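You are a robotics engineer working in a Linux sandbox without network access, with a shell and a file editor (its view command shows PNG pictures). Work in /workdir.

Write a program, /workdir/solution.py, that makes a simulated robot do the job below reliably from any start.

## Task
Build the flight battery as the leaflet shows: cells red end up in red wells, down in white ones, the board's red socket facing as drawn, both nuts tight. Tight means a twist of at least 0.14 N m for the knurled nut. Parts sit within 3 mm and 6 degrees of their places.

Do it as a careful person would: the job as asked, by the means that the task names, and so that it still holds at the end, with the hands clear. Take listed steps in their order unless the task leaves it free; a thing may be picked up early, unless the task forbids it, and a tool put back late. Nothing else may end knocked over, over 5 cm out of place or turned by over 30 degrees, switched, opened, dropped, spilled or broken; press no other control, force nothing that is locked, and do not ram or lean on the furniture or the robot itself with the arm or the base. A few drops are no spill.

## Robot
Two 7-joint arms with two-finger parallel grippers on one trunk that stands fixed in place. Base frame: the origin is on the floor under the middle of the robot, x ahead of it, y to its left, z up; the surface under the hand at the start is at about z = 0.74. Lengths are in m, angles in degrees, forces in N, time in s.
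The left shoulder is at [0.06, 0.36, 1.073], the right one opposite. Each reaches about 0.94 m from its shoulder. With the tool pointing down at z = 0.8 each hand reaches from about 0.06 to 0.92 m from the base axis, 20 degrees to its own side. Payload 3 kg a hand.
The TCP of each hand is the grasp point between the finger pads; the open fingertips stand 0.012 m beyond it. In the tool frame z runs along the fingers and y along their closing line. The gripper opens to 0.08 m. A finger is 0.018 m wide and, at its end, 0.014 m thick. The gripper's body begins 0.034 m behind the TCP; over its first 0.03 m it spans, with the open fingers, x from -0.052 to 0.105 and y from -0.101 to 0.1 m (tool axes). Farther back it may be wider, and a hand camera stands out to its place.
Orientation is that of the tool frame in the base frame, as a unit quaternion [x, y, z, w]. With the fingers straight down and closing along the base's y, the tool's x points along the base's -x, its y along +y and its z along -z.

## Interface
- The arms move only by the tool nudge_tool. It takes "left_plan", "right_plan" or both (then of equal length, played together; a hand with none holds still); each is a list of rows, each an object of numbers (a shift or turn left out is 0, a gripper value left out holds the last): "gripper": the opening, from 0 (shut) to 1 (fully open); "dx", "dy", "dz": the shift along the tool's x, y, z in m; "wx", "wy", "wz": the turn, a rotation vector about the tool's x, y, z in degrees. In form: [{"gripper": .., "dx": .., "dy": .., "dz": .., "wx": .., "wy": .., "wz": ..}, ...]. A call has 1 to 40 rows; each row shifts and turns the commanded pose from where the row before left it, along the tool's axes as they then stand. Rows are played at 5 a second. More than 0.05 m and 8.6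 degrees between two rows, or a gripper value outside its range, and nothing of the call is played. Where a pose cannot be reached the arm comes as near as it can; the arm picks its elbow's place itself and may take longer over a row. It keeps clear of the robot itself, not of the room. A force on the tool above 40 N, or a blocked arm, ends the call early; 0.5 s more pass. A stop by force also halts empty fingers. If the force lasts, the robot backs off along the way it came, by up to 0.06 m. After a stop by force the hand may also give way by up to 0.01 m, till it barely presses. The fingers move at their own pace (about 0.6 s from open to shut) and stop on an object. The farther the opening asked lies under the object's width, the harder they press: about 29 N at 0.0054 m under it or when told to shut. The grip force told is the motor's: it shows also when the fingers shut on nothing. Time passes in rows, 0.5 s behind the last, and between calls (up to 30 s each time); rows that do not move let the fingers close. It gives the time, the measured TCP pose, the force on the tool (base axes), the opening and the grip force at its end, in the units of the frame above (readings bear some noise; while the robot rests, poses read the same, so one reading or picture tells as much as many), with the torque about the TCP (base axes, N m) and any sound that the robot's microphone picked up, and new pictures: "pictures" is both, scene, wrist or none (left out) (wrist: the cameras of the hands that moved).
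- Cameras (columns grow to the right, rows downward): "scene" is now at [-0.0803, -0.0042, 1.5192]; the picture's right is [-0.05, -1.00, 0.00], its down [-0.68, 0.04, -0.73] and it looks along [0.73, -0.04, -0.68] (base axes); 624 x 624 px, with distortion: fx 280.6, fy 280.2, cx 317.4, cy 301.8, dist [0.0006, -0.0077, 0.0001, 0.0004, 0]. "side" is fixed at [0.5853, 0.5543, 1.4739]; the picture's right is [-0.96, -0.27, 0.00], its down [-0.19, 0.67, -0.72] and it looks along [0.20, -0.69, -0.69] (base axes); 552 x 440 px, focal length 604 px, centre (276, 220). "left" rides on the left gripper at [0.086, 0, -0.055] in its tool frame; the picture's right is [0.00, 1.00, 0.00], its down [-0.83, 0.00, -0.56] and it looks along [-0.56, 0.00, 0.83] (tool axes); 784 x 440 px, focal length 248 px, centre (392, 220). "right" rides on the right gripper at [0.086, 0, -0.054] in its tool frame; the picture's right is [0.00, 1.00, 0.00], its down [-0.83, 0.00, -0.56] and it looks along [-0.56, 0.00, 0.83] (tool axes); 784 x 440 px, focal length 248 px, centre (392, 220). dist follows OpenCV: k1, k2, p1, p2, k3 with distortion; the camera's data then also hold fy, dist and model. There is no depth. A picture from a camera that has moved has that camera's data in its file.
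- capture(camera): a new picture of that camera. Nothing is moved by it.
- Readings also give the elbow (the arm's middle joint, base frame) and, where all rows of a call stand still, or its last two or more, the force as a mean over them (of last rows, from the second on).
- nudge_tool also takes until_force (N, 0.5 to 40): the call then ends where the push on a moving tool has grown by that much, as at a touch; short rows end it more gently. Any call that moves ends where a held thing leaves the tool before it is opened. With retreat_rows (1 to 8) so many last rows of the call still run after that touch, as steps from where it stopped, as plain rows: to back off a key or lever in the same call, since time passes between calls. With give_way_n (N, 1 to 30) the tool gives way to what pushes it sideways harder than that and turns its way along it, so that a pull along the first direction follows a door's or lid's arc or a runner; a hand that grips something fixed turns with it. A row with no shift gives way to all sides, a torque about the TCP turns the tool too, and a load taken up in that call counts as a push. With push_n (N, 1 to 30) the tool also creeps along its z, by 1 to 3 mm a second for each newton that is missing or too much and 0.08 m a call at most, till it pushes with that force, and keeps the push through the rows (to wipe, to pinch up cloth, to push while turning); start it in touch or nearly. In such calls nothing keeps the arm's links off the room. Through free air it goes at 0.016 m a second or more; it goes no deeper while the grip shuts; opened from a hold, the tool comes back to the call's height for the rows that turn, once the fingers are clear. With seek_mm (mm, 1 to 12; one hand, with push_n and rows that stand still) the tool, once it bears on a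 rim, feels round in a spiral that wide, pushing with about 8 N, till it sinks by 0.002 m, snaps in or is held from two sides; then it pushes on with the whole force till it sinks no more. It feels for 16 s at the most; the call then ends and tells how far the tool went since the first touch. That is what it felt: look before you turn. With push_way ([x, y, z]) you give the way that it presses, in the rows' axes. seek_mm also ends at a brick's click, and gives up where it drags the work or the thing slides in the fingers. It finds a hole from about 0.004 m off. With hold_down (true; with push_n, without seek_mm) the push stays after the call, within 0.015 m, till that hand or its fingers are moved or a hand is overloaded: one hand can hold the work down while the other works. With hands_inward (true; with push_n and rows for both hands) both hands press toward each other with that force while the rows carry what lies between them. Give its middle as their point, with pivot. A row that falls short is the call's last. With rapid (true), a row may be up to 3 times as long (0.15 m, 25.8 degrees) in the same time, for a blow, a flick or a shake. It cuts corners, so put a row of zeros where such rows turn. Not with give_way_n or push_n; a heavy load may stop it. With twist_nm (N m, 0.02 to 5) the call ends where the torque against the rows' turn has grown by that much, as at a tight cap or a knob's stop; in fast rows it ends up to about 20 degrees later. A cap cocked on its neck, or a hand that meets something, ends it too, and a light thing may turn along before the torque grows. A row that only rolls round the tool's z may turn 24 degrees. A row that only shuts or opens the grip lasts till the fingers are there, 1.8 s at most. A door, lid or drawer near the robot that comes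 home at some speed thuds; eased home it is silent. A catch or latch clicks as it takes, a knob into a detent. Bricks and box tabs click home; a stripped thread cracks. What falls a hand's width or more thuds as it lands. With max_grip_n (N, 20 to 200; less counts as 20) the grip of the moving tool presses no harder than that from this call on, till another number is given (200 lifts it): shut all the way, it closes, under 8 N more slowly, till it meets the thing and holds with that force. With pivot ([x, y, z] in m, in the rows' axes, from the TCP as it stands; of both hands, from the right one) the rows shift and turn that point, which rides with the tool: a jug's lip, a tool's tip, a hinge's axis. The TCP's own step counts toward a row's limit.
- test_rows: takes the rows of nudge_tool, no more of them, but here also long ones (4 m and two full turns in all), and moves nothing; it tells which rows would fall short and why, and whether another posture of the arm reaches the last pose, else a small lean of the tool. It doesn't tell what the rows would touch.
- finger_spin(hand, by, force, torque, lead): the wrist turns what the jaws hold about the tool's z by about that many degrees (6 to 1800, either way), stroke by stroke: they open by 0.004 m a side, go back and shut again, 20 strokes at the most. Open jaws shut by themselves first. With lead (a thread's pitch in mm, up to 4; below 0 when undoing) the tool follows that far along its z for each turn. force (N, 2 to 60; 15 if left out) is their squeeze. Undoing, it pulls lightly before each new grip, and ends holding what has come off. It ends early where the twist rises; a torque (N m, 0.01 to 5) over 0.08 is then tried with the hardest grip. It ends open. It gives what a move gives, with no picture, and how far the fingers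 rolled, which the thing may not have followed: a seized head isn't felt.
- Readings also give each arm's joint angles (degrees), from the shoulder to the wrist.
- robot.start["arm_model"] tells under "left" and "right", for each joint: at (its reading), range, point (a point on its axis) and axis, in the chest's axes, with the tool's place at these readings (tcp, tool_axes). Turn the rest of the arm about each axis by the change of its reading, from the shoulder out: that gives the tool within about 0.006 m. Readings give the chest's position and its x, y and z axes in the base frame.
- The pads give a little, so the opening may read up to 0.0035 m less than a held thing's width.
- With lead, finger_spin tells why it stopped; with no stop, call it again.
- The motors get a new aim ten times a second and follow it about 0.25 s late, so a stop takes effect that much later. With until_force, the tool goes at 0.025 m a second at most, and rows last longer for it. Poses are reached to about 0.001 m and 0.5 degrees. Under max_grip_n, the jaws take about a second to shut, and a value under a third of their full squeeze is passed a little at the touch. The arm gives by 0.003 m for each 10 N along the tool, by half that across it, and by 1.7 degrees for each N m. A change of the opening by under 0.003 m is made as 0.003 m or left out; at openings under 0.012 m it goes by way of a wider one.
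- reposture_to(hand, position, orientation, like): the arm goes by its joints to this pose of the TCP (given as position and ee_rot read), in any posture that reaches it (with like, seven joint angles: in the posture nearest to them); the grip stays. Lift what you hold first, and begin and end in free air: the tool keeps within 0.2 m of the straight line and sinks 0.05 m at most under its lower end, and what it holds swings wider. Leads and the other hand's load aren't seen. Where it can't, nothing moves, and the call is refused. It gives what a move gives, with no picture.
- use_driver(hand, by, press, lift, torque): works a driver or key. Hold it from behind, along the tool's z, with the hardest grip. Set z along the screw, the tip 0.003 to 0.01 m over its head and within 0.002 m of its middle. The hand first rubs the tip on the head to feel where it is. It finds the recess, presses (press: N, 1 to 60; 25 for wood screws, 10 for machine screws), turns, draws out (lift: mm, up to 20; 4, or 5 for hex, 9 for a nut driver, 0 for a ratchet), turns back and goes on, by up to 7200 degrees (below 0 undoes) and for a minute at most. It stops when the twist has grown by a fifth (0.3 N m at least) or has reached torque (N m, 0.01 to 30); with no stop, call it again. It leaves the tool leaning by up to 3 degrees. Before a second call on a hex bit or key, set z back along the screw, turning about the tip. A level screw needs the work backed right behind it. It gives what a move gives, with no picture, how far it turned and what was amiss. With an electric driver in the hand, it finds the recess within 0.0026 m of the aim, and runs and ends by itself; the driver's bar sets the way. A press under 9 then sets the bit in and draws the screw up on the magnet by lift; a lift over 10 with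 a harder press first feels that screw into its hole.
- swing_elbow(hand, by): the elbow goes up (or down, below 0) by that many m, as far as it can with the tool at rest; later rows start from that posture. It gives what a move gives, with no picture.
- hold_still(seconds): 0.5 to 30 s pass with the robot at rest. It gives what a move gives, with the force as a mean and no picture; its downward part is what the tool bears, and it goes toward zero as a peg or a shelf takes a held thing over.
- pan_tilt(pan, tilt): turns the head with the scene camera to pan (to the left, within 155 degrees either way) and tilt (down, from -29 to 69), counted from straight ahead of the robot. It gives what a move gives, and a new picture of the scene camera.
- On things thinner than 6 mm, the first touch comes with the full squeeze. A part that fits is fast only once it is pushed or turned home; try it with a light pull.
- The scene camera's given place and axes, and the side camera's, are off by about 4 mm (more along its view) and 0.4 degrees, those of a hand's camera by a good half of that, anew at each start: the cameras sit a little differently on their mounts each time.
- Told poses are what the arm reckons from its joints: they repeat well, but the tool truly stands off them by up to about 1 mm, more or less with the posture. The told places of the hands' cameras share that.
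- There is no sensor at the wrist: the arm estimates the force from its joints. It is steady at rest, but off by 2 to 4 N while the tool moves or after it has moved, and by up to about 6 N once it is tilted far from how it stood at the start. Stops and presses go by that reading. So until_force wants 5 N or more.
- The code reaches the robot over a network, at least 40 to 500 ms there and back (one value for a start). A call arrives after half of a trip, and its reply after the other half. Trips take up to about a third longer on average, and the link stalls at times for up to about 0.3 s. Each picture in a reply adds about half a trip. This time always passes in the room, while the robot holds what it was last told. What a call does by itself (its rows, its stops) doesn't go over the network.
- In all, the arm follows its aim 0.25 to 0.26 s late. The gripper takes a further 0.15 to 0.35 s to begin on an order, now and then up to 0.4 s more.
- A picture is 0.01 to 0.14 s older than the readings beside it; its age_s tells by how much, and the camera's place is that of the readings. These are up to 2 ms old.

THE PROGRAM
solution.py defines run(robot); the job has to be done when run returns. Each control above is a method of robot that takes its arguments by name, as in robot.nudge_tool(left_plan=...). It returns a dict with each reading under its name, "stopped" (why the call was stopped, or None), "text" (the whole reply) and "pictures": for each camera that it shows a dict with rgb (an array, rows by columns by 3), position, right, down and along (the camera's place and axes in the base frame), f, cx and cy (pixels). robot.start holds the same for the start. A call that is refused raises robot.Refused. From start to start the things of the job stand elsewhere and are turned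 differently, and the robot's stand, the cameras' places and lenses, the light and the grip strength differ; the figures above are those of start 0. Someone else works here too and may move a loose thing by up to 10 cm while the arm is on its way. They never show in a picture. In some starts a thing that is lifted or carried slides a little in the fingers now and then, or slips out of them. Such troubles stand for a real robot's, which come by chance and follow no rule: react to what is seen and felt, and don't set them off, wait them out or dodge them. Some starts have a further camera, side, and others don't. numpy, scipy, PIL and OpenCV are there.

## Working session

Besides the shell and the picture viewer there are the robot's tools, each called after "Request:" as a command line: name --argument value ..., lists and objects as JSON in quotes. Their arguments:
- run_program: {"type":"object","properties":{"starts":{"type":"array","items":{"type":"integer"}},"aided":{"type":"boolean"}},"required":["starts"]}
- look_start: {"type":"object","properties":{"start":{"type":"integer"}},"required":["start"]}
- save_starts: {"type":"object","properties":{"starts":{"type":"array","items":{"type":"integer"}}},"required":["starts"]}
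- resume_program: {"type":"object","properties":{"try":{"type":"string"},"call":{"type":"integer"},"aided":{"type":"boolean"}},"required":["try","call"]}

Start 0 reads:
t: 0.0
left_position: [0.4978, 0.1636, 1.0936]
left_ee_rot: [0.0, 1.0, 0.0, 0.0]
left_contact_force: [0.0, 0.0, 0.0]
left_wrist_torque: [0.0, 0.0, 0.0]
left_gripper_width: 0.08
left_grasp_force: 0.0
left_joint angles: [17.3, -12.7, 6.5, 129.3, 1.6, 63.3, 22.9]
left_elbow: [0.0682, 0.348, 1.3991]
right_position: [0.6188, -0.2352, 1.0278]
right_ee_rot: [0.0, 1.0, -0.001, 0.0]
right_contact_force: [0.0, 0.0, 0.0]
right_wrist_torque: [0.0, 0.0, 0.0]
right_gripper_width: 0.08
right_grasp_force: 0.0
right_joint angles: [8.1, 6.7, 4.6, 116.7, -0.7, 56.6, 13.1]
right_elbow: [0.176, -0.3372, 1.3771]
chest position: [-0.0001, 0.0, 1.0729]
chest axes: [[1.0, -0.0002, 0.0], [0.0002, 1.0, 0.0], [0.0, 0.0, 1.0]]
head pan, tilt: [-2.9, 42.9]
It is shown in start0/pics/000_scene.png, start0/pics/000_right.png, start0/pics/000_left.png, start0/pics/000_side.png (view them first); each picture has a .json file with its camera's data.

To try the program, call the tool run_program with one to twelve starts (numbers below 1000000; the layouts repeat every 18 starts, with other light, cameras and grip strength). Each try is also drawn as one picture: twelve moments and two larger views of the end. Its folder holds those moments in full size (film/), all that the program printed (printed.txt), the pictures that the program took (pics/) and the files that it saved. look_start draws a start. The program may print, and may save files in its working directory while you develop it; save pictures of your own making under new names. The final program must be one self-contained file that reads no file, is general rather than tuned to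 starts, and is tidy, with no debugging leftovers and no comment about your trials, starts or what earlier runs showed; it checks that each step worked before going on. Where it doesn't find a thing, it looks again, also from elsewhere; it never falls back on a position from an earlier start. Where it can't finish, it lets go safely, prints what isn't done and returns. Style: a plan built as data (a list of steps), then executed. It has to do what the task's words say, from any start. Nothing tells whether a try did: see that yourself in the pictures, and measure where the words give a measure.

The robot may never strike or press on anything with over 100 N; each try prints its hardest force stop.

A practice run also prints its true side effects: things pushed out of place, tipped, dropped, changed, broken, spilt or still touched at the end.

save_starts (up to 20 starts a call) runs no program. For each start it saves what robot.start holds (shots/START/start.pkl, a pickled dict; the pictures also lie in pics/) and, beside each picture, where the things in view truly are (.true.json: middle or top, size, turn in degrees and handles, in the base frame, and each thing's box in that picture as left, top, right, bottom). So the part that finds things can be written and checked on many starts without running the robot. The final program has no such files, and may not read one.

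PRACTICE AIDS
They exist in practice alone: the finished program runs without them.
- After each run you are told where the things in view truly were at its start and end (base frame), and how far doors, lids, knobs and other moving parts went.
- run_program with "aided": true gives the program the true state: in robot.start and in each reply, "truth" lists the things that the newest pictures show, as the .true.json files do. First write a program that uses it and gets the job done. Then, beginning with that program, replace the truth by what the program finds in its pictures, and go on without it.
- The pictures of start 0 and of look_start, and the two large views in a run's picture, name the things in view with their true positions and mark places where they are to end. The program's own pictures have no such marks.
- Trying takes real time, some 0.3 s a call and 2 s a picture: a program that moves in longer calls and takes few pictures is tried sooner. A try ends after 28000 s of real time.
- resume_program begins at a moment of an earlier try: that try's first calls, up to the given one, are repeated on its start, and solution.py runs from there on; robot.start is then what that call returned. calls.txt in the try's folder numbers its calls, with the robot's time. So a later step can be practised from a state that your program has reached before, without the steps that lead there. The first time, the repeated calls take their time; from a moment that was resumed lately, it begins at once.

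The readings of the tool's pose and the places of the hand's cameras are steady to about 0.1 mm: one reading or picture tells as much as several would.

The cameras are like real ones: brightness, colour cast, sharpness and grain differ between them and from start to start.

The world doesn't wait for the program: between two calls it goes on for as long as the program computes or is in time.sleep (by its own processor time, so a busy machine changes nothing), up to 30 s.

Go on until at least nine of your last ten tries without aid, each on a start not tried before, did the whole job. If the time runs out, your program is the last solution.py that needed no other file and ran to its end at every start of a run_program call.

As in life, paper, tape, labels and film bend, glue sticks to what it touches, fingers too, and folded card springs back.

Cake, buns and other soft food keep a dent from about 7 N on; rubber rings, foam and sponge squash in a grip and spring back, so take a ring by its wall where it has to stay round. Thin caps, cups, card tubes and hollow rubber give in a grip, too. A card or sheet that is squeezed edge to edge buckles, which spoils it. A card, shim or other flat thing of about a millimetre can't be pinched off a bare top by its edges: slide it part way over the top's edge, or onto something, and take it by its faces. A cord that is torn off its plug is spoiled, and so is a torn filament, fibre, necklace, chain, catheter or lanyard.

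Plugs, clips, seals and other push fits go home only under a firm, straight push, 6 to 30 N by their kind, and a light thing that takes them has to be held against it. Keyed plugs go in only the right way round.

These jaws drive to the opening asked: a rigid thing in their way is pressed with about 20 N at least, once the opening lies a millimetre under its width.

```bash
cd /workdir; ls -laR . | head -50; for f in start0/pics/*.json; do echo $f; cat $f; echo; done; nproc; free -g; python3 -V
```

```text
.:
total 16
drwxr-xr-x  4 agent agent 4096 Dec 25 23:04 .
drwxr-xr-x 22 root  root  4096 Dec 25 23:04 ..
drwxr-xr-x  2 agent agent 4096 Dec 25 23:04 pics
drwxr-xr-x  3 agent agent 4096 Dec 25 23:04 start0

./pics:
total 8
drwxr-xr-x 2 agent agent 4096 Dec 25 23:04 .
drwxr-xr-x 4 agent agent 4096 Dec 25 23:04 ..

./start0:
total 12
drwxr-xr-x 3 agent agent 4096 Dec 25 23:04 .
drwxr-xr-x 4 agent agent 4096 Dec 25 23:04 ..
drwxr-xr-x 2 agent agent 4096 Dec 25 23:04 pics

./start0/pics:
total 1820
drwxr-xr-x 2 agent agent   4096 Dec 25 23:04 .
drwxr-xr-x 3 agent agent   4096 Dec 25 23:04 ..
-rw-r--r-- 1 agent agent    195 Jan  1  1970 000_left.json
-rw-r--r-- 1 agent agent 535149 Jan  1  1970 000_left.png
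-rw-r--r-- 1 agent agent    197 Jan  1  1970 000_right.json
-rw-r--r-- 1 agent agent 515338 Jan  1  1970 000_right.png
-rw-r--r-- 1 agent agent    276 Jan  1  1970 000_scene.json
-rw-r--r-- 1 agent agent 423891 Jan  1  1970 000_scene.png
-rw-r--r-- 1 agent agent    198 Jan  1  1970 000_side.json
-rw-r--r-- 1 agent agent 356867 Jan  1  1970 000_side.png
start0/pics/000_left.json
{"position": [0.4132, 0.1634, 1.1494], "right": [0.0001, 1.0, 0.0005], "down": [0.8266, -0.0003, 0.5629], "along": [0.5629, 0.0003, -0.8266], "f": 247.6, "cx": 392.0, "cy": 220.0, "age_s": 0.035}
start0/pics/000_right.json
{"position": [0.5336, -0.236, 1.0822], "right": [-0.0008, 1.0, -0.0007], "down": [0.8262, 0.0011, 0.5634], "along": [0.5634, -0.0002, -0.8262], "f": 247.6, "cx": 392.0, "cy": 220.0, "age_s": 0.021}
start0/pics/000_scene.json
{"position": [-0.0803, -0.0042, 1.5192], "right": [-0.0514, -0.9987, 0.0], "down": [-0.6804, 0.035, -0.732], "along": [0.731, -0.0376, -0.6813], "f": 280.6, "cx": 317.4, "cy": 301.8, "fy": 280.2, "dist": [0.0006, -0.0077, 0.0001, 0.0004, 0], "model": "radial", "age_s": 0.033}
start0/pics/000_side.json
{"position": [0.5853, 0.5543, 1.4739], "right": [-0.9627, -0.2707, 0.0], "down": [-0.1875, 0.667, -0.7211], "along": [0.1952, -0.6942, -0.6928], "f": 604.4, "cx": 276.0, "cy": 220.0, "age_s": 0.101}
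2
               total        used        free      shared  buff/cache   available
Mem:               3           0           3           0           0           3
Swap:              0           0           0
Python 3.13.15
```

View /workdir/start0/pics/000_scene.png

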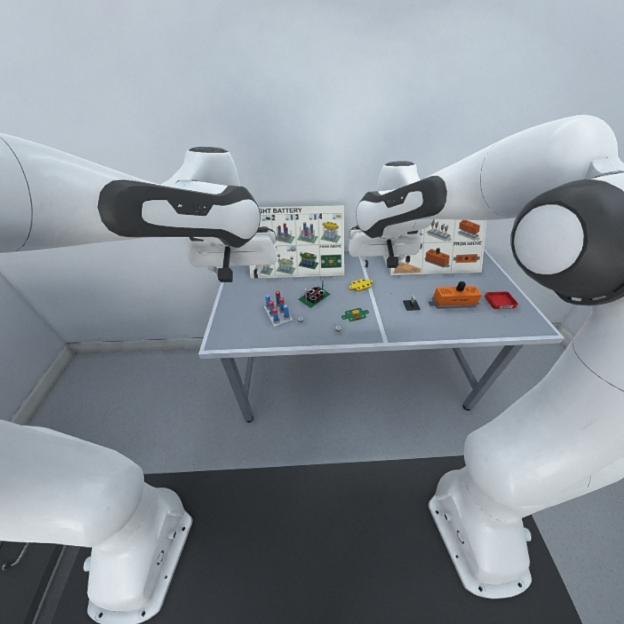

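View /workdir/start0/pics/000_right.png

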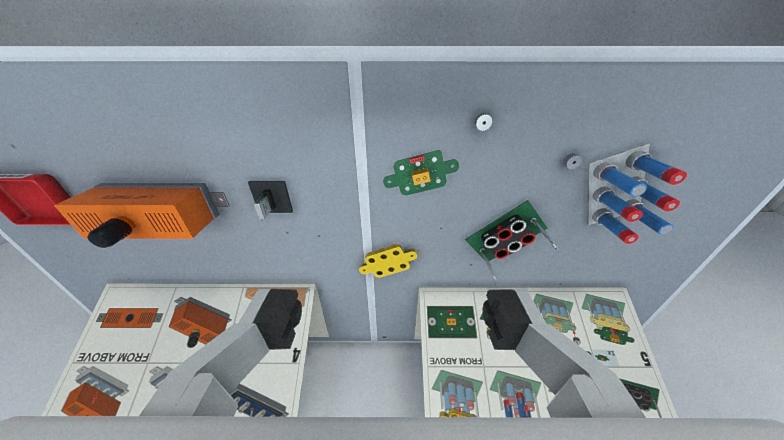

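View /workdir/start0/pics/000_left.png

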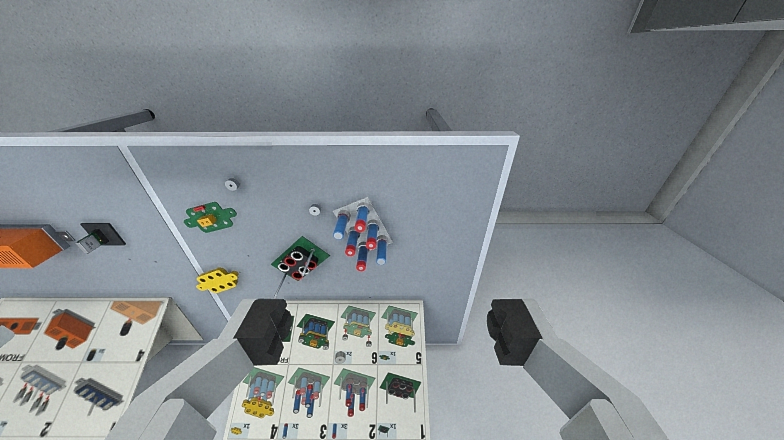

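View /workdir/start0/pics/000_side.png

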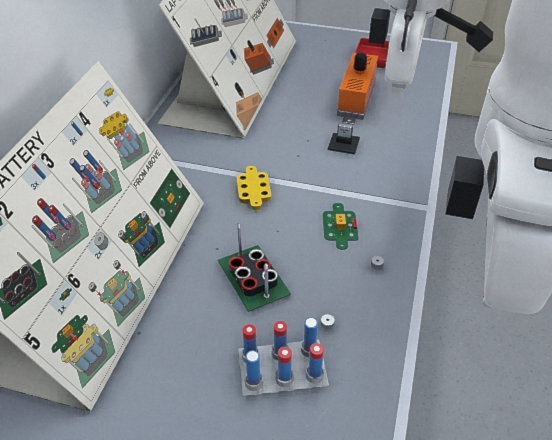

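Request:
look_start --start 0

```text
t: 0.0
left_position: [0.4978, 0.1636, 1.0936]
left_ee_rot: [0.0, 1.0, 0.0, 0.0]
left_contact_force: [0.0, 0.0, 0.0]
left_wrist_torque: [0.0, 0.0, 0.0]
left_gripper_width: 0.08
left_grasp_force: 0.0
left_joint angles: [17.3, -12.7, 6.5, 129.3, 1.6, 63.3, 22.9]
left_elbow: [0.0682, 0.348, 1.3991]
right_position: [0.6188, -0.2352, 1.0278]
right_ee_rot: [0.0, 1.0, -0.001, 0.0]
right_contact_force: [0.0, 0.0, 0.0]
right_wrist_torque: [0.0, 0.0, 0.0]
right_gripper_width: 0.08
right_grasp_force: 0.0
right_joint angles: [8.1, 6.7, 4.6, 116.7, -0.7, 56.6, 13.1]
right_elbow: [0.176, -0.3372, 1.3771]
chest position: [-0.0001, 0.0, 1.0729]
chest axes: [[1.0, -0.0002, 0.0], [0.0002, 1.0, 0.0], [0.0, 0.0, 1.0]]
head pan, tilt: [-2.9, 42.9]
pictures: runs/001_start0/pics/000_scene.png, runs/001_start0/pics/000_right.png, runs/001_start0/pics/000_left.png, runs/001_start0/pics/000_side.png
```

Request:
save_starts --starts '[0,1,2,3,4,5,6,7,8,9,10,11,12,13,14,15,16,17]'

```text
shots/0: start.pkl, 
shots/1: start.pkl, pics/000_scene.true.json, pics/000_right.true.json, pics/000_left.true.json, pics/000_side.true.json
shots/2: start.pkl, pics/000_scene.true.json, pics/000_right.true.json, pics/000_left.true.json, pics/000_side.true.json
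shots/3: start.pkl, pics/000_scene.true.json, pics/000_right.true.json, pics/000_left.true.json, pics/000_side.true.json
shots/4: start.pkl, pics/000_scene.true.json, pics/000_right.true.json, pics/000_left.true.json, pics/000_side.true.json
shots/5: start.pkl, pics/000_scene.true.json, pics/000_right.true.json, pics/000_left.true.json, pics/000_side.true.json
shots/6: start.pkl, 
shots/7: start.pkl, 
shots/8: start.pkl, 
shots/9: start.pkl, 
shots/10: start.pkl, pics/000_scene.true.json, pics/000_right.true.json, pics/000_left.true.json, pics/000_side.true.json
shots/11: start.pkl, 
shots/12: start.pkl, pics/000_scene.true.json, pics/000_right.true.json, pics/000_left.true.json, pics/000_side.true.json
shots/13: start.pkl, 
shots/14: start.pkl, 
shots/15: start.pkl, 
shots/16: start.pkl, pics/000_scene.true.json, pics/000_right.true.json, pics/000_left.true.json, pics/000_side.true.json
shots/17: start.pkl, pics/000_scene.true.json, pics/000_right.true.json, pics/000_left.true.json, pics/000_side.true.json
```

```bash
cd /workdir; ls -R shots/0 shots/1 runs; cat shots/1/pics/000_scene.true.json; echo; cat shots/1/pics/000_right.true.json; python3 -c "
import pickle
d=pickle.load(open('shots/1/start.pkl','rb'))
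for k,v in d.items():
    if k=='pictures':
        for c,p in v.items(): print(c,{a:(b if a!='rgb' else b.shape) for a,b in p.items()})
    else: print(k,v)
"
```

```text
runs:
001_start0

runs/001_start0:
pics

runs/001_start0/pics:
000_left.json
000_left.png
000_right.json
000_right.png
000_scene.json
000_scene.png
000_side.json
000_side.png

shots/0:
pics
start.pkl

shots/0/pics:
000_left.json
000_left.png
000_right.json
000_right.png
000_scene.json
000_scene.png
000_side.json
000_side.png

shots/1:
pics
start.pkl

shots/1/pics:
000_left.json
000_left.png
000_left.true.json
000_right.json
000_right.png
000_right.true.json
000_scene.json
000_scene.png
000_scene.true.json
000_side.json
000_side.png
000_side.true.json
{"time_s": 0.0, "things": [{"name": "pack base", "centre": [0.584, -0.148, 0.78], "size": [0.118, 0.074, 0.08], "yaw": -87.0, "tilt": 0, "foot_top_z": [0.74, 0.82], "box": [338, 341, 375, 368]}, {"name": "flight cell", "centre": [0.592, 0.131, 0.772], "size": [0.018, 0.018, 0.065], "yaw": -107.0, "tilt": 0, "foot_top_z": [0.74, 0.805], "box": [271, 345, 278, 362]}, {"name": "flight cell", "centre": [0.727, 0.078, 0.776], "size": [0.018, 0.018, 0.065], "yaw": -35.0, "tilt": 180, "foot_top_z": [0.744, 0.809], "box": [288, 317, 295, 331]}, {"name": "flight cell", "centre": [0.765, 0.123, 0.776], "size": [0.018, 0.018, 0.065], "yaw": 15.0, "tilt": 0, "foot_top_z": [0.744, 0.809], "box": [277, 311, 283, 324]}, {"name": "flight cell", "centre": [0.769, 0.081, 0.776], "size": [0.018, 0.018, 0.065], "yaw": 65.0, "tilt": 0, "foot_top_z": [0.744, 0.809], "box": [288, 310, 294, 319]}, {"name": "flight cell", "centre": [0.807, 0.127, 0.776], "size": [0.018, 0.018, 0.065], "yaw": 115.0, "tilt": 180, "foot_top_z": [0.744, 0.809], "box": [277, 304, 282, 313]}, {"name":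 "flight cell", "centre": [0.81, 0.085, 0.776], "size": [0.018, 0.018, 0.065], "yaw": 165.0, "tilt": 0, "foot_top_z": [0.744, 0.809], "box": [287, 303, 293, 311]}, {"name": "cell spacer", "centre": [0.817, -0.363, 0.746], "size": [0.112, 0.058, 0.011], "yaw": -118.0, "tilt": 0, "foot_top_z": [0.74, 0.751], "box": [387, 305, 415, 319]}, {"name": "contact board", "centre": [0.754, -0.176, 0.748], "size": [0.114, 0.058, 0.017], "yaw": -100.0, "tilt": 0, "foot_top_z": [0.74, 0.757], "box": [342, 319, 372, 331]}, {"name": "knurled nut", "centre": [0.673, -0.404, 0.746], "size": [0.019, 0.02, 0.013], "yaw": -98.0, "tilt": 0, "foot_top_z": [0.74, 0.753], "box": [419, 334, 425, 340]}, {"name": "knurled nut", "centre": [0.651, -0.14, 0.746], "size": [0.019, 0.02, 0.013], "yaw": -93.0, "tilt": 0, "foot_top_z": [0.74, 0.753], "box": [348, 340, 354, 346]}, {"name": "receiver", "centre": [0.72, -0.525, 0.767], "size": [0.008, 0.03, 0.038], "yaw": -90.0, "tilt": 0, "foot_top_z": [0.748, 0.786], "box": [448, 318, 454, 328]}, {"name": "cell holder", "centre": [0.767, 0.102, 0.748], "size": [0.076, 0.118, 0.016], "yaw": -85.0, "tilt": 0, "foot_top_z": [0.74, 0.756], "box": [276, 313, 296, 336]}, {"name": "card holder", "centre": [0.72, -0.525, 0.747], "size": [0.056, 0.056, 0.015], "yaw": -90.0, "tilt": 0, "foot_top_z": [0.74, 0.755], "box": [439, 323, 458, 333]}]}
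{"time_s": 0.0, "things": [{"name": "pack base", "centre": [0.584, -0.148, 0.78], "size": [0.118, 0.074, 0.08], "yaw": -87.0, "tilt": 0, "foot_top_z": [0.74, 0.82], "box": [419, 101, 524, 161]}, {"name": "flight cell", "centre": [0.592, 0.131, 0.772], "size": [0.018, 0.018, 0.065], "yaw": -107.0, "tilt": 0, "foot_top_z": [0.74, 0.805], "box": [651, 133, 715, 162]}, {"name": "flight cell", "centre": [0.727, 0.078, 0.776], "size": [0.018, 0.018, 0.065], "yaw": -35.0, "tilt": 180, "foot_top_z": [0.744, 0.809], "box": [579, 218, 615, 249]}, {"name": "flight cell", "centre": [0.765, 0.123, 0.776], "size": [0.018, 0.018, 0.065], "yaw": 15.0, "tilt": 0, "foot_top_z": [0.744, 0.809], "box": [595, 242, 631, 267]}, {"name": "flight cell", "centre": [0.769, 0.081, 0.776], "size": [0.018, 0.018, 0.065], "yaw": 65.0, "tilt": 0, "foot_top_z": [0.744, 0.809], "box": [570, 238, 604, 269]}, {"name": "flight cell", "centre": [0.807, 0.127, 0.776], "size": [0.018, 0.018, 0.065], "yaw": 115.0, "tilt": 180, "foot_top_z": [0.744, 0.809], "box": [593, 264, 620, 285]}, {"name": "flight cell", "centre": [0.81, 0.085, 0.776], "size": [0.018, 0.018, 0.065], "yaw": 165.0, "tilt": 0, "foot_top_z": [0.744, 0.809], "box": [563, 256, 594, 286]}, {"name": "cell spacer", "centre": [0.817, -0.363, 0.746], "size": [0.112, 0.058, 0.011], "yaw": -118.0, "tilt": 0, "foot_top_z": [0.74, 0.751], "box": [297, 241, 356, 276]}, {"name": "contact board", "centre": [0.754, -0.176, 0.748], "size": [0.114, 0.058, 0.017], "yaw": -100.0, "tilt": 0, "foot_top_z": [0.74, 0.757], "box": [398, 215, 461, 246]}, {"name": "knurled nut", "centre": [0.673, -0.404, 0.746], "size": [0.019, 0.02, 0.013], "yaw": -98.0, "tilt": 0, "foot_top_z": [0.74, 0.753], "box": [281, 184, 296, 199]}, {"name": "knurled nut", "centre": [0.651, -0.14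, 0.746], "size": [0.019, 0.02, 0.013], "yaw": -93.0, "tilt": 0, "foot_top_z": [0.74, 0.753], "box": [453, 172, 468, 187]}, {"name": "receiver", "centre": [0.72, -0.525, 0.767], "size": [0.008, 0.03, 0.038], "yaw": -90.0, "tilt": 0, "foot_top_z": [0.748, 0.786], "box": [202, 211, 223, 238]}, {"name": "cell holder", "centre": [0.767, 0.102, 0.748], "size": [0.076, 0.118, 0.016], "yaw": -85.0, "tilt": 0, "foot_top_z": [0.74, 0.756], "box": [553, 208, 620, 265]}, {"name": "card holder", "centre": [0.72, -0.525, 0.747], "size": [0.056, 0.056, 0.015], "yaw": -90.0, "tilt": 0, "foot_top_z": [0.74, 0.755], "box": [200, 200, 246, 229]}]}stopped None
text t: 0.0
left_position: [0.4887, 0.2064, 1.0401]
left_ee_rot: [0.003, 1.0, 0.001, -0.002]
left_contact_force: [0.0, 0.0, 0.0]
left_wrist_torque: [0.0, 0.0, 0.0]
left_gripper_width: 0.0799
left_grasp_force: 0.0
left_joint angles: [12.8, -13.7, 6.7, 138.5, 1.9, 55.4, 18.0]
left_elbow: [0.0629, 0.3498, 1.3989]
right_position: [0.577, -0.2448, 1.038]
right_ee_rot: [0.0, 1.0, 0.0, 0.001]
right_contact_force: [0.0, 0.0, 0.0]
right_wrist_torque: [0.0, 0.0, 0.0]
right_gripper_width: 0.0799
right_grasp_force: 0.0
right_joint angles: [6.0, -1.1, 6.5, 125.0, 0.2, 56.0, 12.4]
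right_elbow: [0.1339, -0.3432, 1.3902]
chest position: [0.0001, -0.0, 1.0731]
chest axes: [[1.0, -0.0002, 0.0], [0.0002, 1.0, 0.0], [0.0, 0.0, 1.0]]
head pan, tilt: [-1.8, 38.7]
t 0.0
left_position [0.4887, 0.2064, 1.0401]
left_ee_rot [0.003, 1.0, 0.001, -0.002]
left_contact_force [0.0, 0.0, 0.0]
left_wrist_torque [0.0, 0.0, 0.0]
left_gripper_width 0.0799
left_grasp_force 0.0
left_joint angles [12.8, -13.7, 6.7, 138.5, 1.9, 55.4, 18.0]
left_elbow [0.0629, 0.3498, 1.3989]
right_position [0.577, -0.2448, 1.038]
right_ee_rot [0.0, 1.0, 0.0, 0.001]
right_contact_force [0.0, 0.0, 0.0]
right_wrist_torque [0.0, 0.0, 0.0]
right_gripper_width 0.0799
right_grasp_force 0.0
right_joint angles [6.0, -1.1, 6.5, 125.0, 0.2, 56.0, 12.4]
right_elbow [0.1339, -0.3432, 1.3902]
chest position [0.0001, -0.0, 1.0731]
chest axes [[1.0, -0.0002, 0.0], [0.0002, 1.0, 0.0], [0.0, 0.0, 1.0]]
head pan, tilt [-1.8, 38.7]
scene {'position': array([-0.0772, -0.0026,  1.5253]), 'right': array([-0.0308, -0.9995,  0.    ]), 'down': array([-0.6256,  0.0193, -0.7799]), 'along': array([ 0.7795, -0.024 , -0.6259]), 'f': 290.6, 'cx': 317.4, 'cy': 301.8, 'fy': 290.2, 'dist': array([ 0.0006, -0.0077,  0.0001,  0.0004,  0.    ]), 'model': 'radial', 'age_s': 0.03, 'rgb': (624, 624, 3)}
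right {'position': array([ 0.4917, -0.2449,  1.0923]), 'right': array([-2.7e-03,  1.0e+00,  9.0e-04]), 'down': array([0.8253, 0.0018, 0.5648]), 'along': array([ 0.5648,  0.0022, -0.8253]), 'f': 247.6, 'cx': 392.0, 'cy': 220.0, 'age_s': 0.046, 'rgb': (440, 784, 3)}
left {'position': array([0.4037, 0.2071, 1.0959]), 'right': array([0.0027, 1.    , 0.0026]), 'down': array([ 0.8287, -0.0037,  0.5597]), 'along': array([ 5.597e-01,  6.000e-04, -8.287e-01]), 'f': 247.6, 'cx': 392.0, 'cy': 220.0, 'age_s': 0.046, 'rgb': (440, 784, 3)}
side {'position': array([0.8206, 0.4185, 1.6172]), 'right': array([-0.9324,  0.3614,  0.    ]), 'down': array([ 0.2994,  0.7725, -0.5601]), 'along': array([-0.2024, -0.5222, -0.8285]), 'f': 524.5, 'cx': 276.0, 'cy': 220.0, 'age_s': 0.046, 'rgb': (440, 552, 3)}
arm_model {'left': {'at': [12.84, -13.68, 6.67, 138.46, 1.86, 55.42, 18.0], 'range': [[-164.0, 164.0], [-99.0, 99.0], [-164.0, 164.0], [6.0, 174.0], [-164.0, 164.0], [-33.0, 179.0], [-209.0, 119.0]], 'point': [[0.06, 0.36, 0.0], [0.06, 0.36, 0.0], [-0.0129, 0.3766, 0.307], [0.0626, 0.3496, 0.3264], [0.4058, 0.2336, 0.1746], [0.4058, 0.2336, 0.1746], [0.4889, 0.2063, 0.0672]], 'axis': [[0.0, 0.0, -1.0], [0.2223, 0.975, 0.0], [0.2307, -0.0526, -0.9716], [0.3308, 0.9433, 0.0275], [-0.7795, 0.2567, 0.5715], [0.3133, 0.9496, 0.0008], [0.0042, -0.0022, 1.0]], 'slides': [False, False, False, False, False, False, False], 'tcp': [0.4885, 0.2065, -0.0328], 'tool_axes': [[-1.0, 0.0046, 0.0042], [0.0046, 1.0, 0.0022], [-0.0042, 0.0022, -1.0]]}, 'right': {'at': [6.02, -1.09, 6.55, 124.97, 0.15, 56.02, 12.43], 'range': [[-164.0, 164.0], [-99.0, 99.0], [-164.0, 164.0], [6.0, 174.0], [-164.0, 164.0], [-33.0, 179.0], [-209.0, 119.0]], 'point': [[0.06, -0.36, 0.0], [0.06, -0.36, 0.0], [0.054, -0.3606, 0.3159],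 [0.1346, -0.3427, 0.3175], [0.4907, -0.2636, 0.1719], [0.4907, -0.2636, 0.1719], [0.5767, -0.2446, 0.065]], 'axis': [[0.0, 0.0, 1.0], [-0.1048, 0.9945, 0.0], [-0.0188, -0.002, 0.9998], [-0.2175, 0.9761, -0.0022], [0.8105, 0.1794, -0.5576], [-0.2161, 0.9764, 0.0], [0.0015, 0.0004, -1.0]], 'slides': [False, False, False, False, False, False, False], 'tcp': [0.5769, -0.2446, -0.035], 'tool_axes': [[-1.0, -0.0009, -0.0015], [-0.0009, 1.0, 0.0004], [0.0015, 0.0004, -1.0]]}}
```

View /workdir/runs/001_start0/pics/000_right.png

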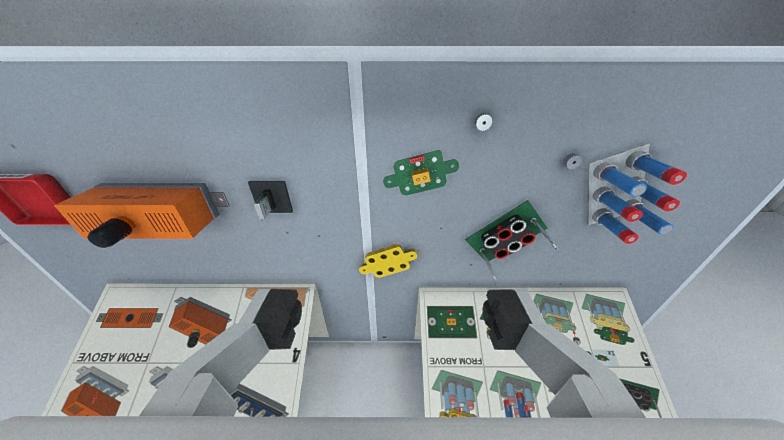

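```bash
cd /workdir; mkdir -p view; python3 -c "
import pickle, numpy as np, cv2
from PIL import Image
ims=[]
for s in range(18):
    d=pickle.load(open(f'shots/{s}/start.pkl','rb'))
    print(s, list(d['pictures'].keys()), d['left_position'], d['right_position'], d['head pan, tilt'], 'truth' in d)
    im=d['pictures']['scene']['rgb'][160:420,140:600].copy()
    im=cv2.resize(im,None,fx=1.4,fy=1.4,interpolation=cv2.INTER_CUBIC)
    cv2.putText(im,str(s),(5,25),0,1,(255,0,0),2)
    ims.append(im)
for k in range(2):
    Image.fromarray(np.vstack([np.hstack(ims[k*9+3*i:k*9+3*i+3]) for i in range(3)])).save(f'view/scenes{k}.png')
"
for s in 1 2 3 4 5 10 12 16 17; do echo == $s; python3 -c "
import json,glob
seen={}
for f in glob.glob('shots/$s/pics/*.true.json'):
    for t in json.load(open(f))['things']:
        seen[(t['name'],tuple(t['centre']))]=t
for k in sorted(seen):
    t=seen[k]; print(t['name'],t['centre'],t['size'],t['yaw'],t['tilt'],t['foot_top_z'],{a:b for a,b in t.items() if a not in ('name','centre','size','yaw','tilt','foot_top_z','box')})
"; done
```

```text
0 ['scene', 'right', 'left', 'side'] [0.4978, 0.1636, 1.0936] [0.6188, -0.2352, 1.0278] [-2.9, 42.9] False
1 ['scene', 'right', 'left', 'side'] [0.4887, 0.2064, 1.0401] [0.577, -0.2448, 1.038] [-1.8, 38.7] False
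2 ['scene', 'right', 'left', 'side'] [0.6006, 0.157, 1.0035] [0.5556, -0.3237, 1.0365] [3.8, 35.7] False
3 ['scene', 'right', 'left', 'side'] [0.5845, 0.1928, 1.066] [0.5225, -0.2273, 1.0581] [-9.9, 35.5] False
4 ['scene', 'right', 'left', 'side'] [0.5731, 0.2249, 1.1033] [0.4719, -0.2969, 1.1024] [-13.1, 37.0] False
5 ['scene', 'right', 'left', 'side'] [0.3055, 0.7007, 0.9981] [0.6742, -0.1165, 1.0745] [12.4, 41.6] False
6 ['scene', 'right', 'left', 'side'] [0.6453, 0.259, 1.0281] [0.4984, -0.1544, 1.0708] [-9.2, 39.5] False
7 ['scene', 'right', 'left', 'side'] [0.5406, 0.1646, 1.0367] [0.6072, -0.234, 1.0434] [-3.7, 34.0] False
8 ['scene', 'right', 'left', 'side'] [0.552, 0.3502, 1.0275] [0.5366, -0.1234, 1.0573] [5.5, 49.3] False
9 ['scene', 'right', 'left', 'side'] [0.5216, 0.2251, 1.0692] [0.621, -0.2685, 1.045] [-0.8, 49.3] False
10 ['scene', 'right', 'left', 'side'] [0.4532, 0.3358, 1.1021] [0.4803, -0.0713, 1.0243] [5.9, 41.7] False
11 ['scene', 'right', 'left', 'side'] [0.4722, 0.3288, 1.0382] [0.6627, -0.2141, 1.0986] [-0.5, 54.0] False
12 ['scene', 'right', 'left', 'side'] [0.6048, 0.2906, 1.0729] [0.4857, -0.1856, 1.0218] [3.8, 32.9] False
13 ['scene', 'right', 'left', 'side'] [0.6438, 0.2675, 1.0738] [0.5092, -0.2329, 1.0388] [-9.3, 46.7] False
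14 ['scene', 'right', 'left', 'side'] [0.666, 0.1799, 1.0753] [0.4725, -0.2165, 1.0664] [-0.8, 44.5] False
15 ['scene', 'right', 'left', 'side'] [0.5206, 0.3149, 1.0731] [0.5451, -0.24, 1.0345] [0.0, 51.5] False
16 ['scene', 'right', 'left', 'side'] [0.5681, 0.2658, 1.0742] [0.516, -0.273, 1.077] [7.7, 40.8] False
17 ['scene', 'right', 'left', 'side'] [0.4972, 0.2669, 1.0881] [0.4812, -0.0651, 1.017] [3.8, 51.1] False
== 1
card holder [0.72, -0.525, 0.747] [0.056, 0.056, 0.015] -90.0 0 [0.74, 0.755] {}
cell holder [0.767, 0.102, 0.748] [0.076, 0.118, 0.016] -85.0 0 [0.74, 0.756] {}
cell spacer [0.817, -0.363, 0.746] [0.112, 0.058, 0.011] -118.0 0 [0.74, 0.751] {}
contact board [0.754, -0.176, 0.748] [0.114, 0.058, 0.017] -100.0 0 [0.74, 0.757] {}
flight cell [0.592, 0.131, 0.772] [0.018, 0.018, 0.065] -107.0 0 [0.74, 0.805] {}
flight cell [0.727, 0.078, 0.776] [0.018, 0.018, 0.065] -35.0 180 [0.744, 0.809] {}
flight cell [0.765, 0.123, 0.776] [0.018, 0.018, 0.065] 15.0 0 [0.744, 0.809] {}
flight cell [0.769, 0.081, 0.776] [0.018, 0.018, 0.065] 65.0 0 [0.744, 0.809] {}
flight cell [0.807, 0.127, 0.776] [0.018, 0.018, 0.065] 115.0 180 [0.744, 0.809] {}
flight cell [0.81, 0.085, 0.776] [0.018, 0.018, 0.065] 165.0 0 [0.744, 0.809] {}
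knurled nut [0.651, -0.14, 0.746] [0.019, 0.02, 0.013] -93.0 0 [0.74, 0.753] {}
knurled nut [0.673, -0.404, 0.746] [0.019, 0.02, 0.013] -98.0 0 [0.74, 0.753] {}
pack base [0.584, -0.148, 0.78] [0.118, 0.074, 0.08] -87.0 0 [0.74, 0.82] {}
receiver [0.72, -0.525, 0.767] [0.008, 0.03, 0.038] -90.0 0 [0.748, 0.786] {}
== 2
card holder [0.72, -0.525, 0.747] [0.056, 0.056, 0.015] -90.0 0 [0.74, 0.755] {}
cell holder [0.799, 0.13, 0.748] [0.076, 0.118, 0.016] -69.0 0 [0.74, 0.756] {}
cell spacer [0.797, -0.016, 0.746] [0.112, 0.058, 0.011] -96.0 0 [0.74, 0.751] {}
contact board [0.737, -0.311, 0.748] [0.114, 0.058, 0.017] 10.0 0 [0.74, 0.757] {}
flight cell [0.752, 0.135, 0.776] [0.018, 0.018, 0.065] -69.0 0 [0.744, 0.809] {}
flight cell [0.767, 0.095, 0.776] [0.018, 0.018, 0.065] -19.0 180 [0.744, 0.809] {}
flight cell [0.791, 0.15, 0.776] [0.018, 0.018, 0.065] 31.0 0 [0.744, 0.809] {}
flight cell [0.806, 0.111, 0.776] [0.018, 0.018, 0.065] 81.0 0 [0.744, 0.809] {}
flight cell [0.83, 0.165, 0.776] [0.018, 0.018, 0.065] 131.0 180 [0.744, 0.809] {}
flight cell [0.846, 0.126, 0.776] [0.018, 0.018, 0.065] -179.0 0 [0.744, 0.809] {}
knurled nut [0.579, -0.236, 0.746] [0.019, 0.02, 0.013] -33.0 0 [0.74, 0.753] {}
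knurled nut [0.631, -0.238, 0.746] [0.019, 0.02, 0.013] -96.0 0 [0.74, 0.753] {}
pack base [0.631, -0.037, 0.78] [0.118, 0.074, 0.08] 138.0 0 [0.74, 0.82] {}
receiver [0.72, -0.525, 0.767] [0.008, 0.03, 0.038] -90.0 0 [0.748, 0.786] {}
== 3
cell holder [0.79, 0.141, 0.748] [0.076, 0.118, 0.016] -103.0 0 [0.74, 0.756] {}
cell spacer [0.813, -0.314, 0.746] [0.112, 0.058, 0.011] 125.0 0 [0.74, 0.751] {}
contact board [0.734, 0.022, 0.748] [0.114, 0.058, 0.017] -169.0 0 [0.74, 0.757] {}
flight cell [0.559, 0.038, 0.772] [0.018, 0.018, 0.065] 50.0 0 [0.74, 0.805] {}
flight cell [0.744, 0.13, 0.776] [0.018, 0.018, 0.065] -53.0 180 [0.744, 0.809] {}
flight cell [0.785, 0.121, 0.776] [0.018, 0.018, 0.065] 47.0 0 [0.744, 0.809] {}
flight cell [0.795, 0.162, 0.776] [0.018, 0.018, 0.065] -3.0 0 [0.744, 0.809] {}
flight cell [0.826, 0.111, 0.776] [0.018, 0.018, 0.065] 147.0 0 [0.744, 0.809] {}
flight cell [0.835, 0.152, 0.776] [0.018, 0.018, 0.065] 97.0 180 [0.744, 0.809] {}
knurled nut [0.617, -0.195, 0.746] [0.019, 0.02, 0.013] -105.0 0 [0.74, 0.753] {}
knurled nut [0.66, -0.261, 0.746] [0.019, 0.02, 0.013] 164.0 0 [0.74, 0.753] {}
pack base [0.787, -0.146, 0.78] [0.118, 0.074, 0.08] 11.0 0 [0.74, 0.82] {}
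== 4
cell spacer [0.725, -0.194, 0.746] [0.112, 0.058, 0.011] -104.0 0 [0.74, 0.751] {}
contact board [0.681, -0.38, 0.748] [0.114, 0.058, 0.017] 21.0 0 [0.74, 0.757] {}
flight cell [0.655, -0.027, 0.776] [0.018, 0.018, 0.065] -57.0 180 [0.744, 0.809] {}
flight cell [0.667, 0.013, 0.776] [0.018, 0.018, 0.065] -107.0 0 [0.744, 0.809] {}
flight cell [0.695, -0.039, 0.776] [0.018, 0.018, 0.065] 43.0 0 [0.744, 0.809] {}
flight cell [0.707, 0.001, 0.776] [0.018, 0.018, 0.065] -7.0 0 [0.744, 0.809] {}
flight cell [0.735, -0.051, 0.776] [0.018, 0.018, 0.065] 143.0 0 [0.744, 0.809] {}
flight cell [0.747, -0.011, 0.776] [0.018, 0.018, 0.065] 93.0 180 [0.744, 0.809] {}
knurled nut [0.619, -0.288, 0.746] [0.019, 0.02, 0.013] -63.0 0 [0.74, 0.753] {}
knurled nut [0.627, -0.193, 0.746] [0.019, 0.02, 0.013] -16.0 0 [0.74, 0.753] {}
pack base [0.644, 0.171, 0.78] [0.118, 0.074, 0.08] 28.0 0 [0.74, 0.82] {}
== 5
card holder [0.72, -0.325, 0.747] [0.056, 0.056, 0.015] -90.0 0 [0.74, 0.755] {}
cell spacer [0.606, 0.167, 0.746] [0.112, 0.058, 0.011] 178.0 0 [0.74, 0.751] {}
contact board [0.716, -0.091, 0.748] [0.114, 0.058, 0.017] -92.0 0 [0.74, 0.757] {}
flight cell [0.758, 0.33, 0.776] [0.018, 0.018, 0.065] -78.0 0 [0.744, 0.809] {}
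flight cell [0.767, 0.289, 0.776] [0.018, 0.018, 0.065] -28.0 180 [0.744, 0.809] {}
flight cell [0.799, 0.339, 0.776] [0.018, 0.018, 0.065] 22.0 0 [0.744, 0.809] {}
flight cell [0.808, 0.298, 0.776] [0.018, 0.018, 0.065] 72.0 0 [0.744, 0.809] {}
flight cell [0.84, 0.348, 0.776] [0.018, 0.018, 0.065] 122.0 180 [0.744, 0.809] {}
flight cell [0.849, 0.307, 0.776] [0.018, 0.018, 0.065] 172.0 0 [0.744, 0.809] {}
knurled nut [0.616, -0.022, 0.746] [0.019, 0.02, 0.013] -167.0 0 [0.74, 0.753] {}
knurled nut [0.709, -0.002, 0.746] [0.019, 0.02, 0.013] 145.0 0 [0.74, 0.753] {}
pack base [0.814, 0.15, 0.78] [0.118, 0.074, 0.08] 12.0 0 [0.74, 0.82] {}
receiver [0.72, -0.325, 0.767] [0.008, 0.03, 0.038] -90.0 0 [0.748, 0.786] {}
== 10
card holder [0.72, -0.325, 0.747] [0.056, 0.056, 0.015] -90.0 0 [0.74, 0.755] {}
cell spacer [0.763, -0.038, 0.746] [0.112, 0.058, 0.011] -22.0 0 [0.74, 0.751] {}
contact board [0.647, -0.198, 0.748] [0.114, 0.058, 0.017] 172.0 0 [0.74, 0.757] {}
flight cell [0.587, 0.289, 0.772] [0.018, 0.018, 0.065] -53.0 0 [0.74, 0.805] {}
flight cell [0.723, 0.272, 0.776] [0.018, 0.018, 0.065] -71.0 180 [0.744, 0.809] {}
flight cell [0.759, 0.25, 0.776] [0.018, 0.018, 0.065] 29.0 0 [0.744, 0.809] {}
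flight cell [0.78, 0.286, 0.776] [0.018, 0.018, 0.065] -21.0 0 [0.744, 0.809] {}
flight cell [0.795, 0.229, 0.776] [0.018, 0.018, 0.065] 129.0 0 [0.744, 0.809] {}
flight cell [0.816, 0.265, 0.776] [0.018, 0.018, 0.065] 79.0 180 [0.744, 0.809] {}
knurled nut [0.632, -0.031, 0.746] [0.019, 0.02, 0.013] -101.0 0 [0.74, 0.753] {}
knurled nut [0.651, 0.166, 0.746] [0.019, 0.02, 0.013] -7.0 0 [0.74, 0.753] {}
pack base [0.783, 0.119, 0.78] [0.118, 0.074, 0.08] -75.0 0 [0.74, 0.82] {}
receiver [0.72, -0.325, 0.767] [0.008, 0.03, 0.038] -90.0 0 [0.748, 0.786] {}
== 12
cell holder [0.709, 0.144, 0.748] [0.076, 0.118, 0.016] -66.0 0 [0.74, 0.756] {}
cell spacer [0.842, -0.338, 0.746] [0.112, 0.058, 0.011] -89.0 0 [0.74, 0.751] {}
contact board [0.782, -0.087, 0.748] [0.114, 0.058, 0.017] -81.0 0 [0.74, 0.757] {}
flight cell [0.663, 0.146, 0.776] [0.018, 0.018, 0.065] -66.0 0 [0.744, 0.809] {}
flight cell [0.679, 0.107, 0.776] [0.018, 0.018, 0.065] -16.0 180 [0.744, 0.809] {}
flight cell [0.701, 0.163, 0.776] [0.018, 0.018, 0.065] 34.0 0 [0.744, 0.809] {}
flight cell [0.718, 0.124, 0.776] [0.018, 0.018, 0.065] 84.0 0 [0.744, 0.809] {}
flight cell [0.739, 0.18, 0.776] [0.018, 0.018, 0.065] 134.0 180 [0.744, 0.809] {}
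flight cell [0.756, 0.141, 0.776] [0.018, 0.018, 0.065] -176.0 0 [0.744, 0.809] {}
knurled nut [0.589, -0.287, 0.746] [0.019, 0.02, 0.013] -150.0 0 [0.74, 0.753] {}
knurled nut [0.674, -0.291, 0.746] [0.019, 0.02, 0.013] 126.0 0 [0.74, 0.753] {}
pack base [0.603, -0.043, 0.78] [0.118, 0.074, 0.08] -93.0 0 [0.74, 0.82] {}
== 16
cell holder [0.622, 0.13, 0.748] [0.076, 0.118, 0.016] -15.0 0 [0.74, 0.756] {}
cell spacer [0.903, -0.156, 0.746] [0.112, 0.058, 0.011] -63.0 0 [0.74, 0.751] {}
contact board [0.665, -0.035, 0.748] [0.114, 0.058, 0.017] 120.0 0 [0.74, 0.757] {}
flight cell [0.591, 0.095, 0.776] [0.018, 0.018, 0.065] -15.0 0 [0.744, 0.809] {}
flight cell [0.602, 0.135, 0.776] [0.018, 0.018, 0.065] 85.0 0 [0.744, 0.809] {}
flight cell [0.612, 0.176, 0.776] [0.018, 0.018, 0.065] -175.0 180 [0.744, 0.809] {}
flight cell [0.632, 0.084, 0.776] [0.018, 0.018, 0.065] 35.0 180 [0.744, 0.809] {}
flight cell [0.642, 0.125, 0.776] [0.018, 0.018, 0.065] 135.0 0 [0.744, 0.809] {}
flight cell [0.653, 0.165, 0.776] [0.018, 0.018, 0.065] -125.0 0 [0.744, 0.809] {}
knurled nut [0.75, -0.208, 0.746] [0.019, 0.02, 0.013] -42.0 0 [0.74, 0.753] {}
knurled nut [0.759, -0.258, 0.746] [0.019, 0.02, 0.013] -71.0 0 [0.74, 0.753] {}
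pack base [0.601, -0.149, 0.78] [0.118, 0.074, 0.08] -82.0 0 [0.74, 0.82] {}
== 17
card holder [0.72, -0.325, 0.747] [0.056, 0.056, 0.015] -90.0 0 [0.74, 0.755] {}
cell spacer [0.639, 0.172, 0.746] [0.112, 0.058, 0.011] -104.0 0 [0.74, 0.751] {}
contact board [0.653, -0.016, 0.748] [0.114, 0.058, 0.017] -90.0 0 [0.74, 0.757] {}
flight cell [0.612, 0.291, 0.772] [0.018, 0.018, 0.065] -128.0 0 [0.74, 0.805] {}
flight cell [0.759, 0.314, 0.776] [0.018, 0.018, 0.065] -45.0 180 [0.744, 0.809] {}
flight cell [0.8, 0.311, 0.776] [0.018, 0.018, 0.065] 55.0 0 [0.744, 0.809] {}
flight cell [0.804, 0.353, 0.776] [0.018, 0.018, 0.065] 5.0 0 [0.744, 0.809] {}
flight cell [0.842, 0.308, 0.776] [0.018, 0.018, 0.065] 155.0 0 [0.744, 0.809] {}
flight cell [0.846, 0.349, 0.776] [0.018, 0.018, 0.065] 105.0 180 [0.744, 0.809] {}
knurled nut [0.653, -0.216, 0.746] [0.019, 0.02, 0.013] -175.0 0 [0.74, 0.753] {}
knurled nut [0.681, -0.175, 0.746] [0.019, 0.02, 0.013] -77.0 0 [0.74, 0.753] {}
pack base [0.81, 0.132, 0.78] [0.118, 0.074, 0.08] -87.0 0 [0.74, 0.82] {}
receiver [0.72, -0.325, 0.767] [0.008, 0.03, 0.038] -90.0 0 [0.748, 0.786] {}
```

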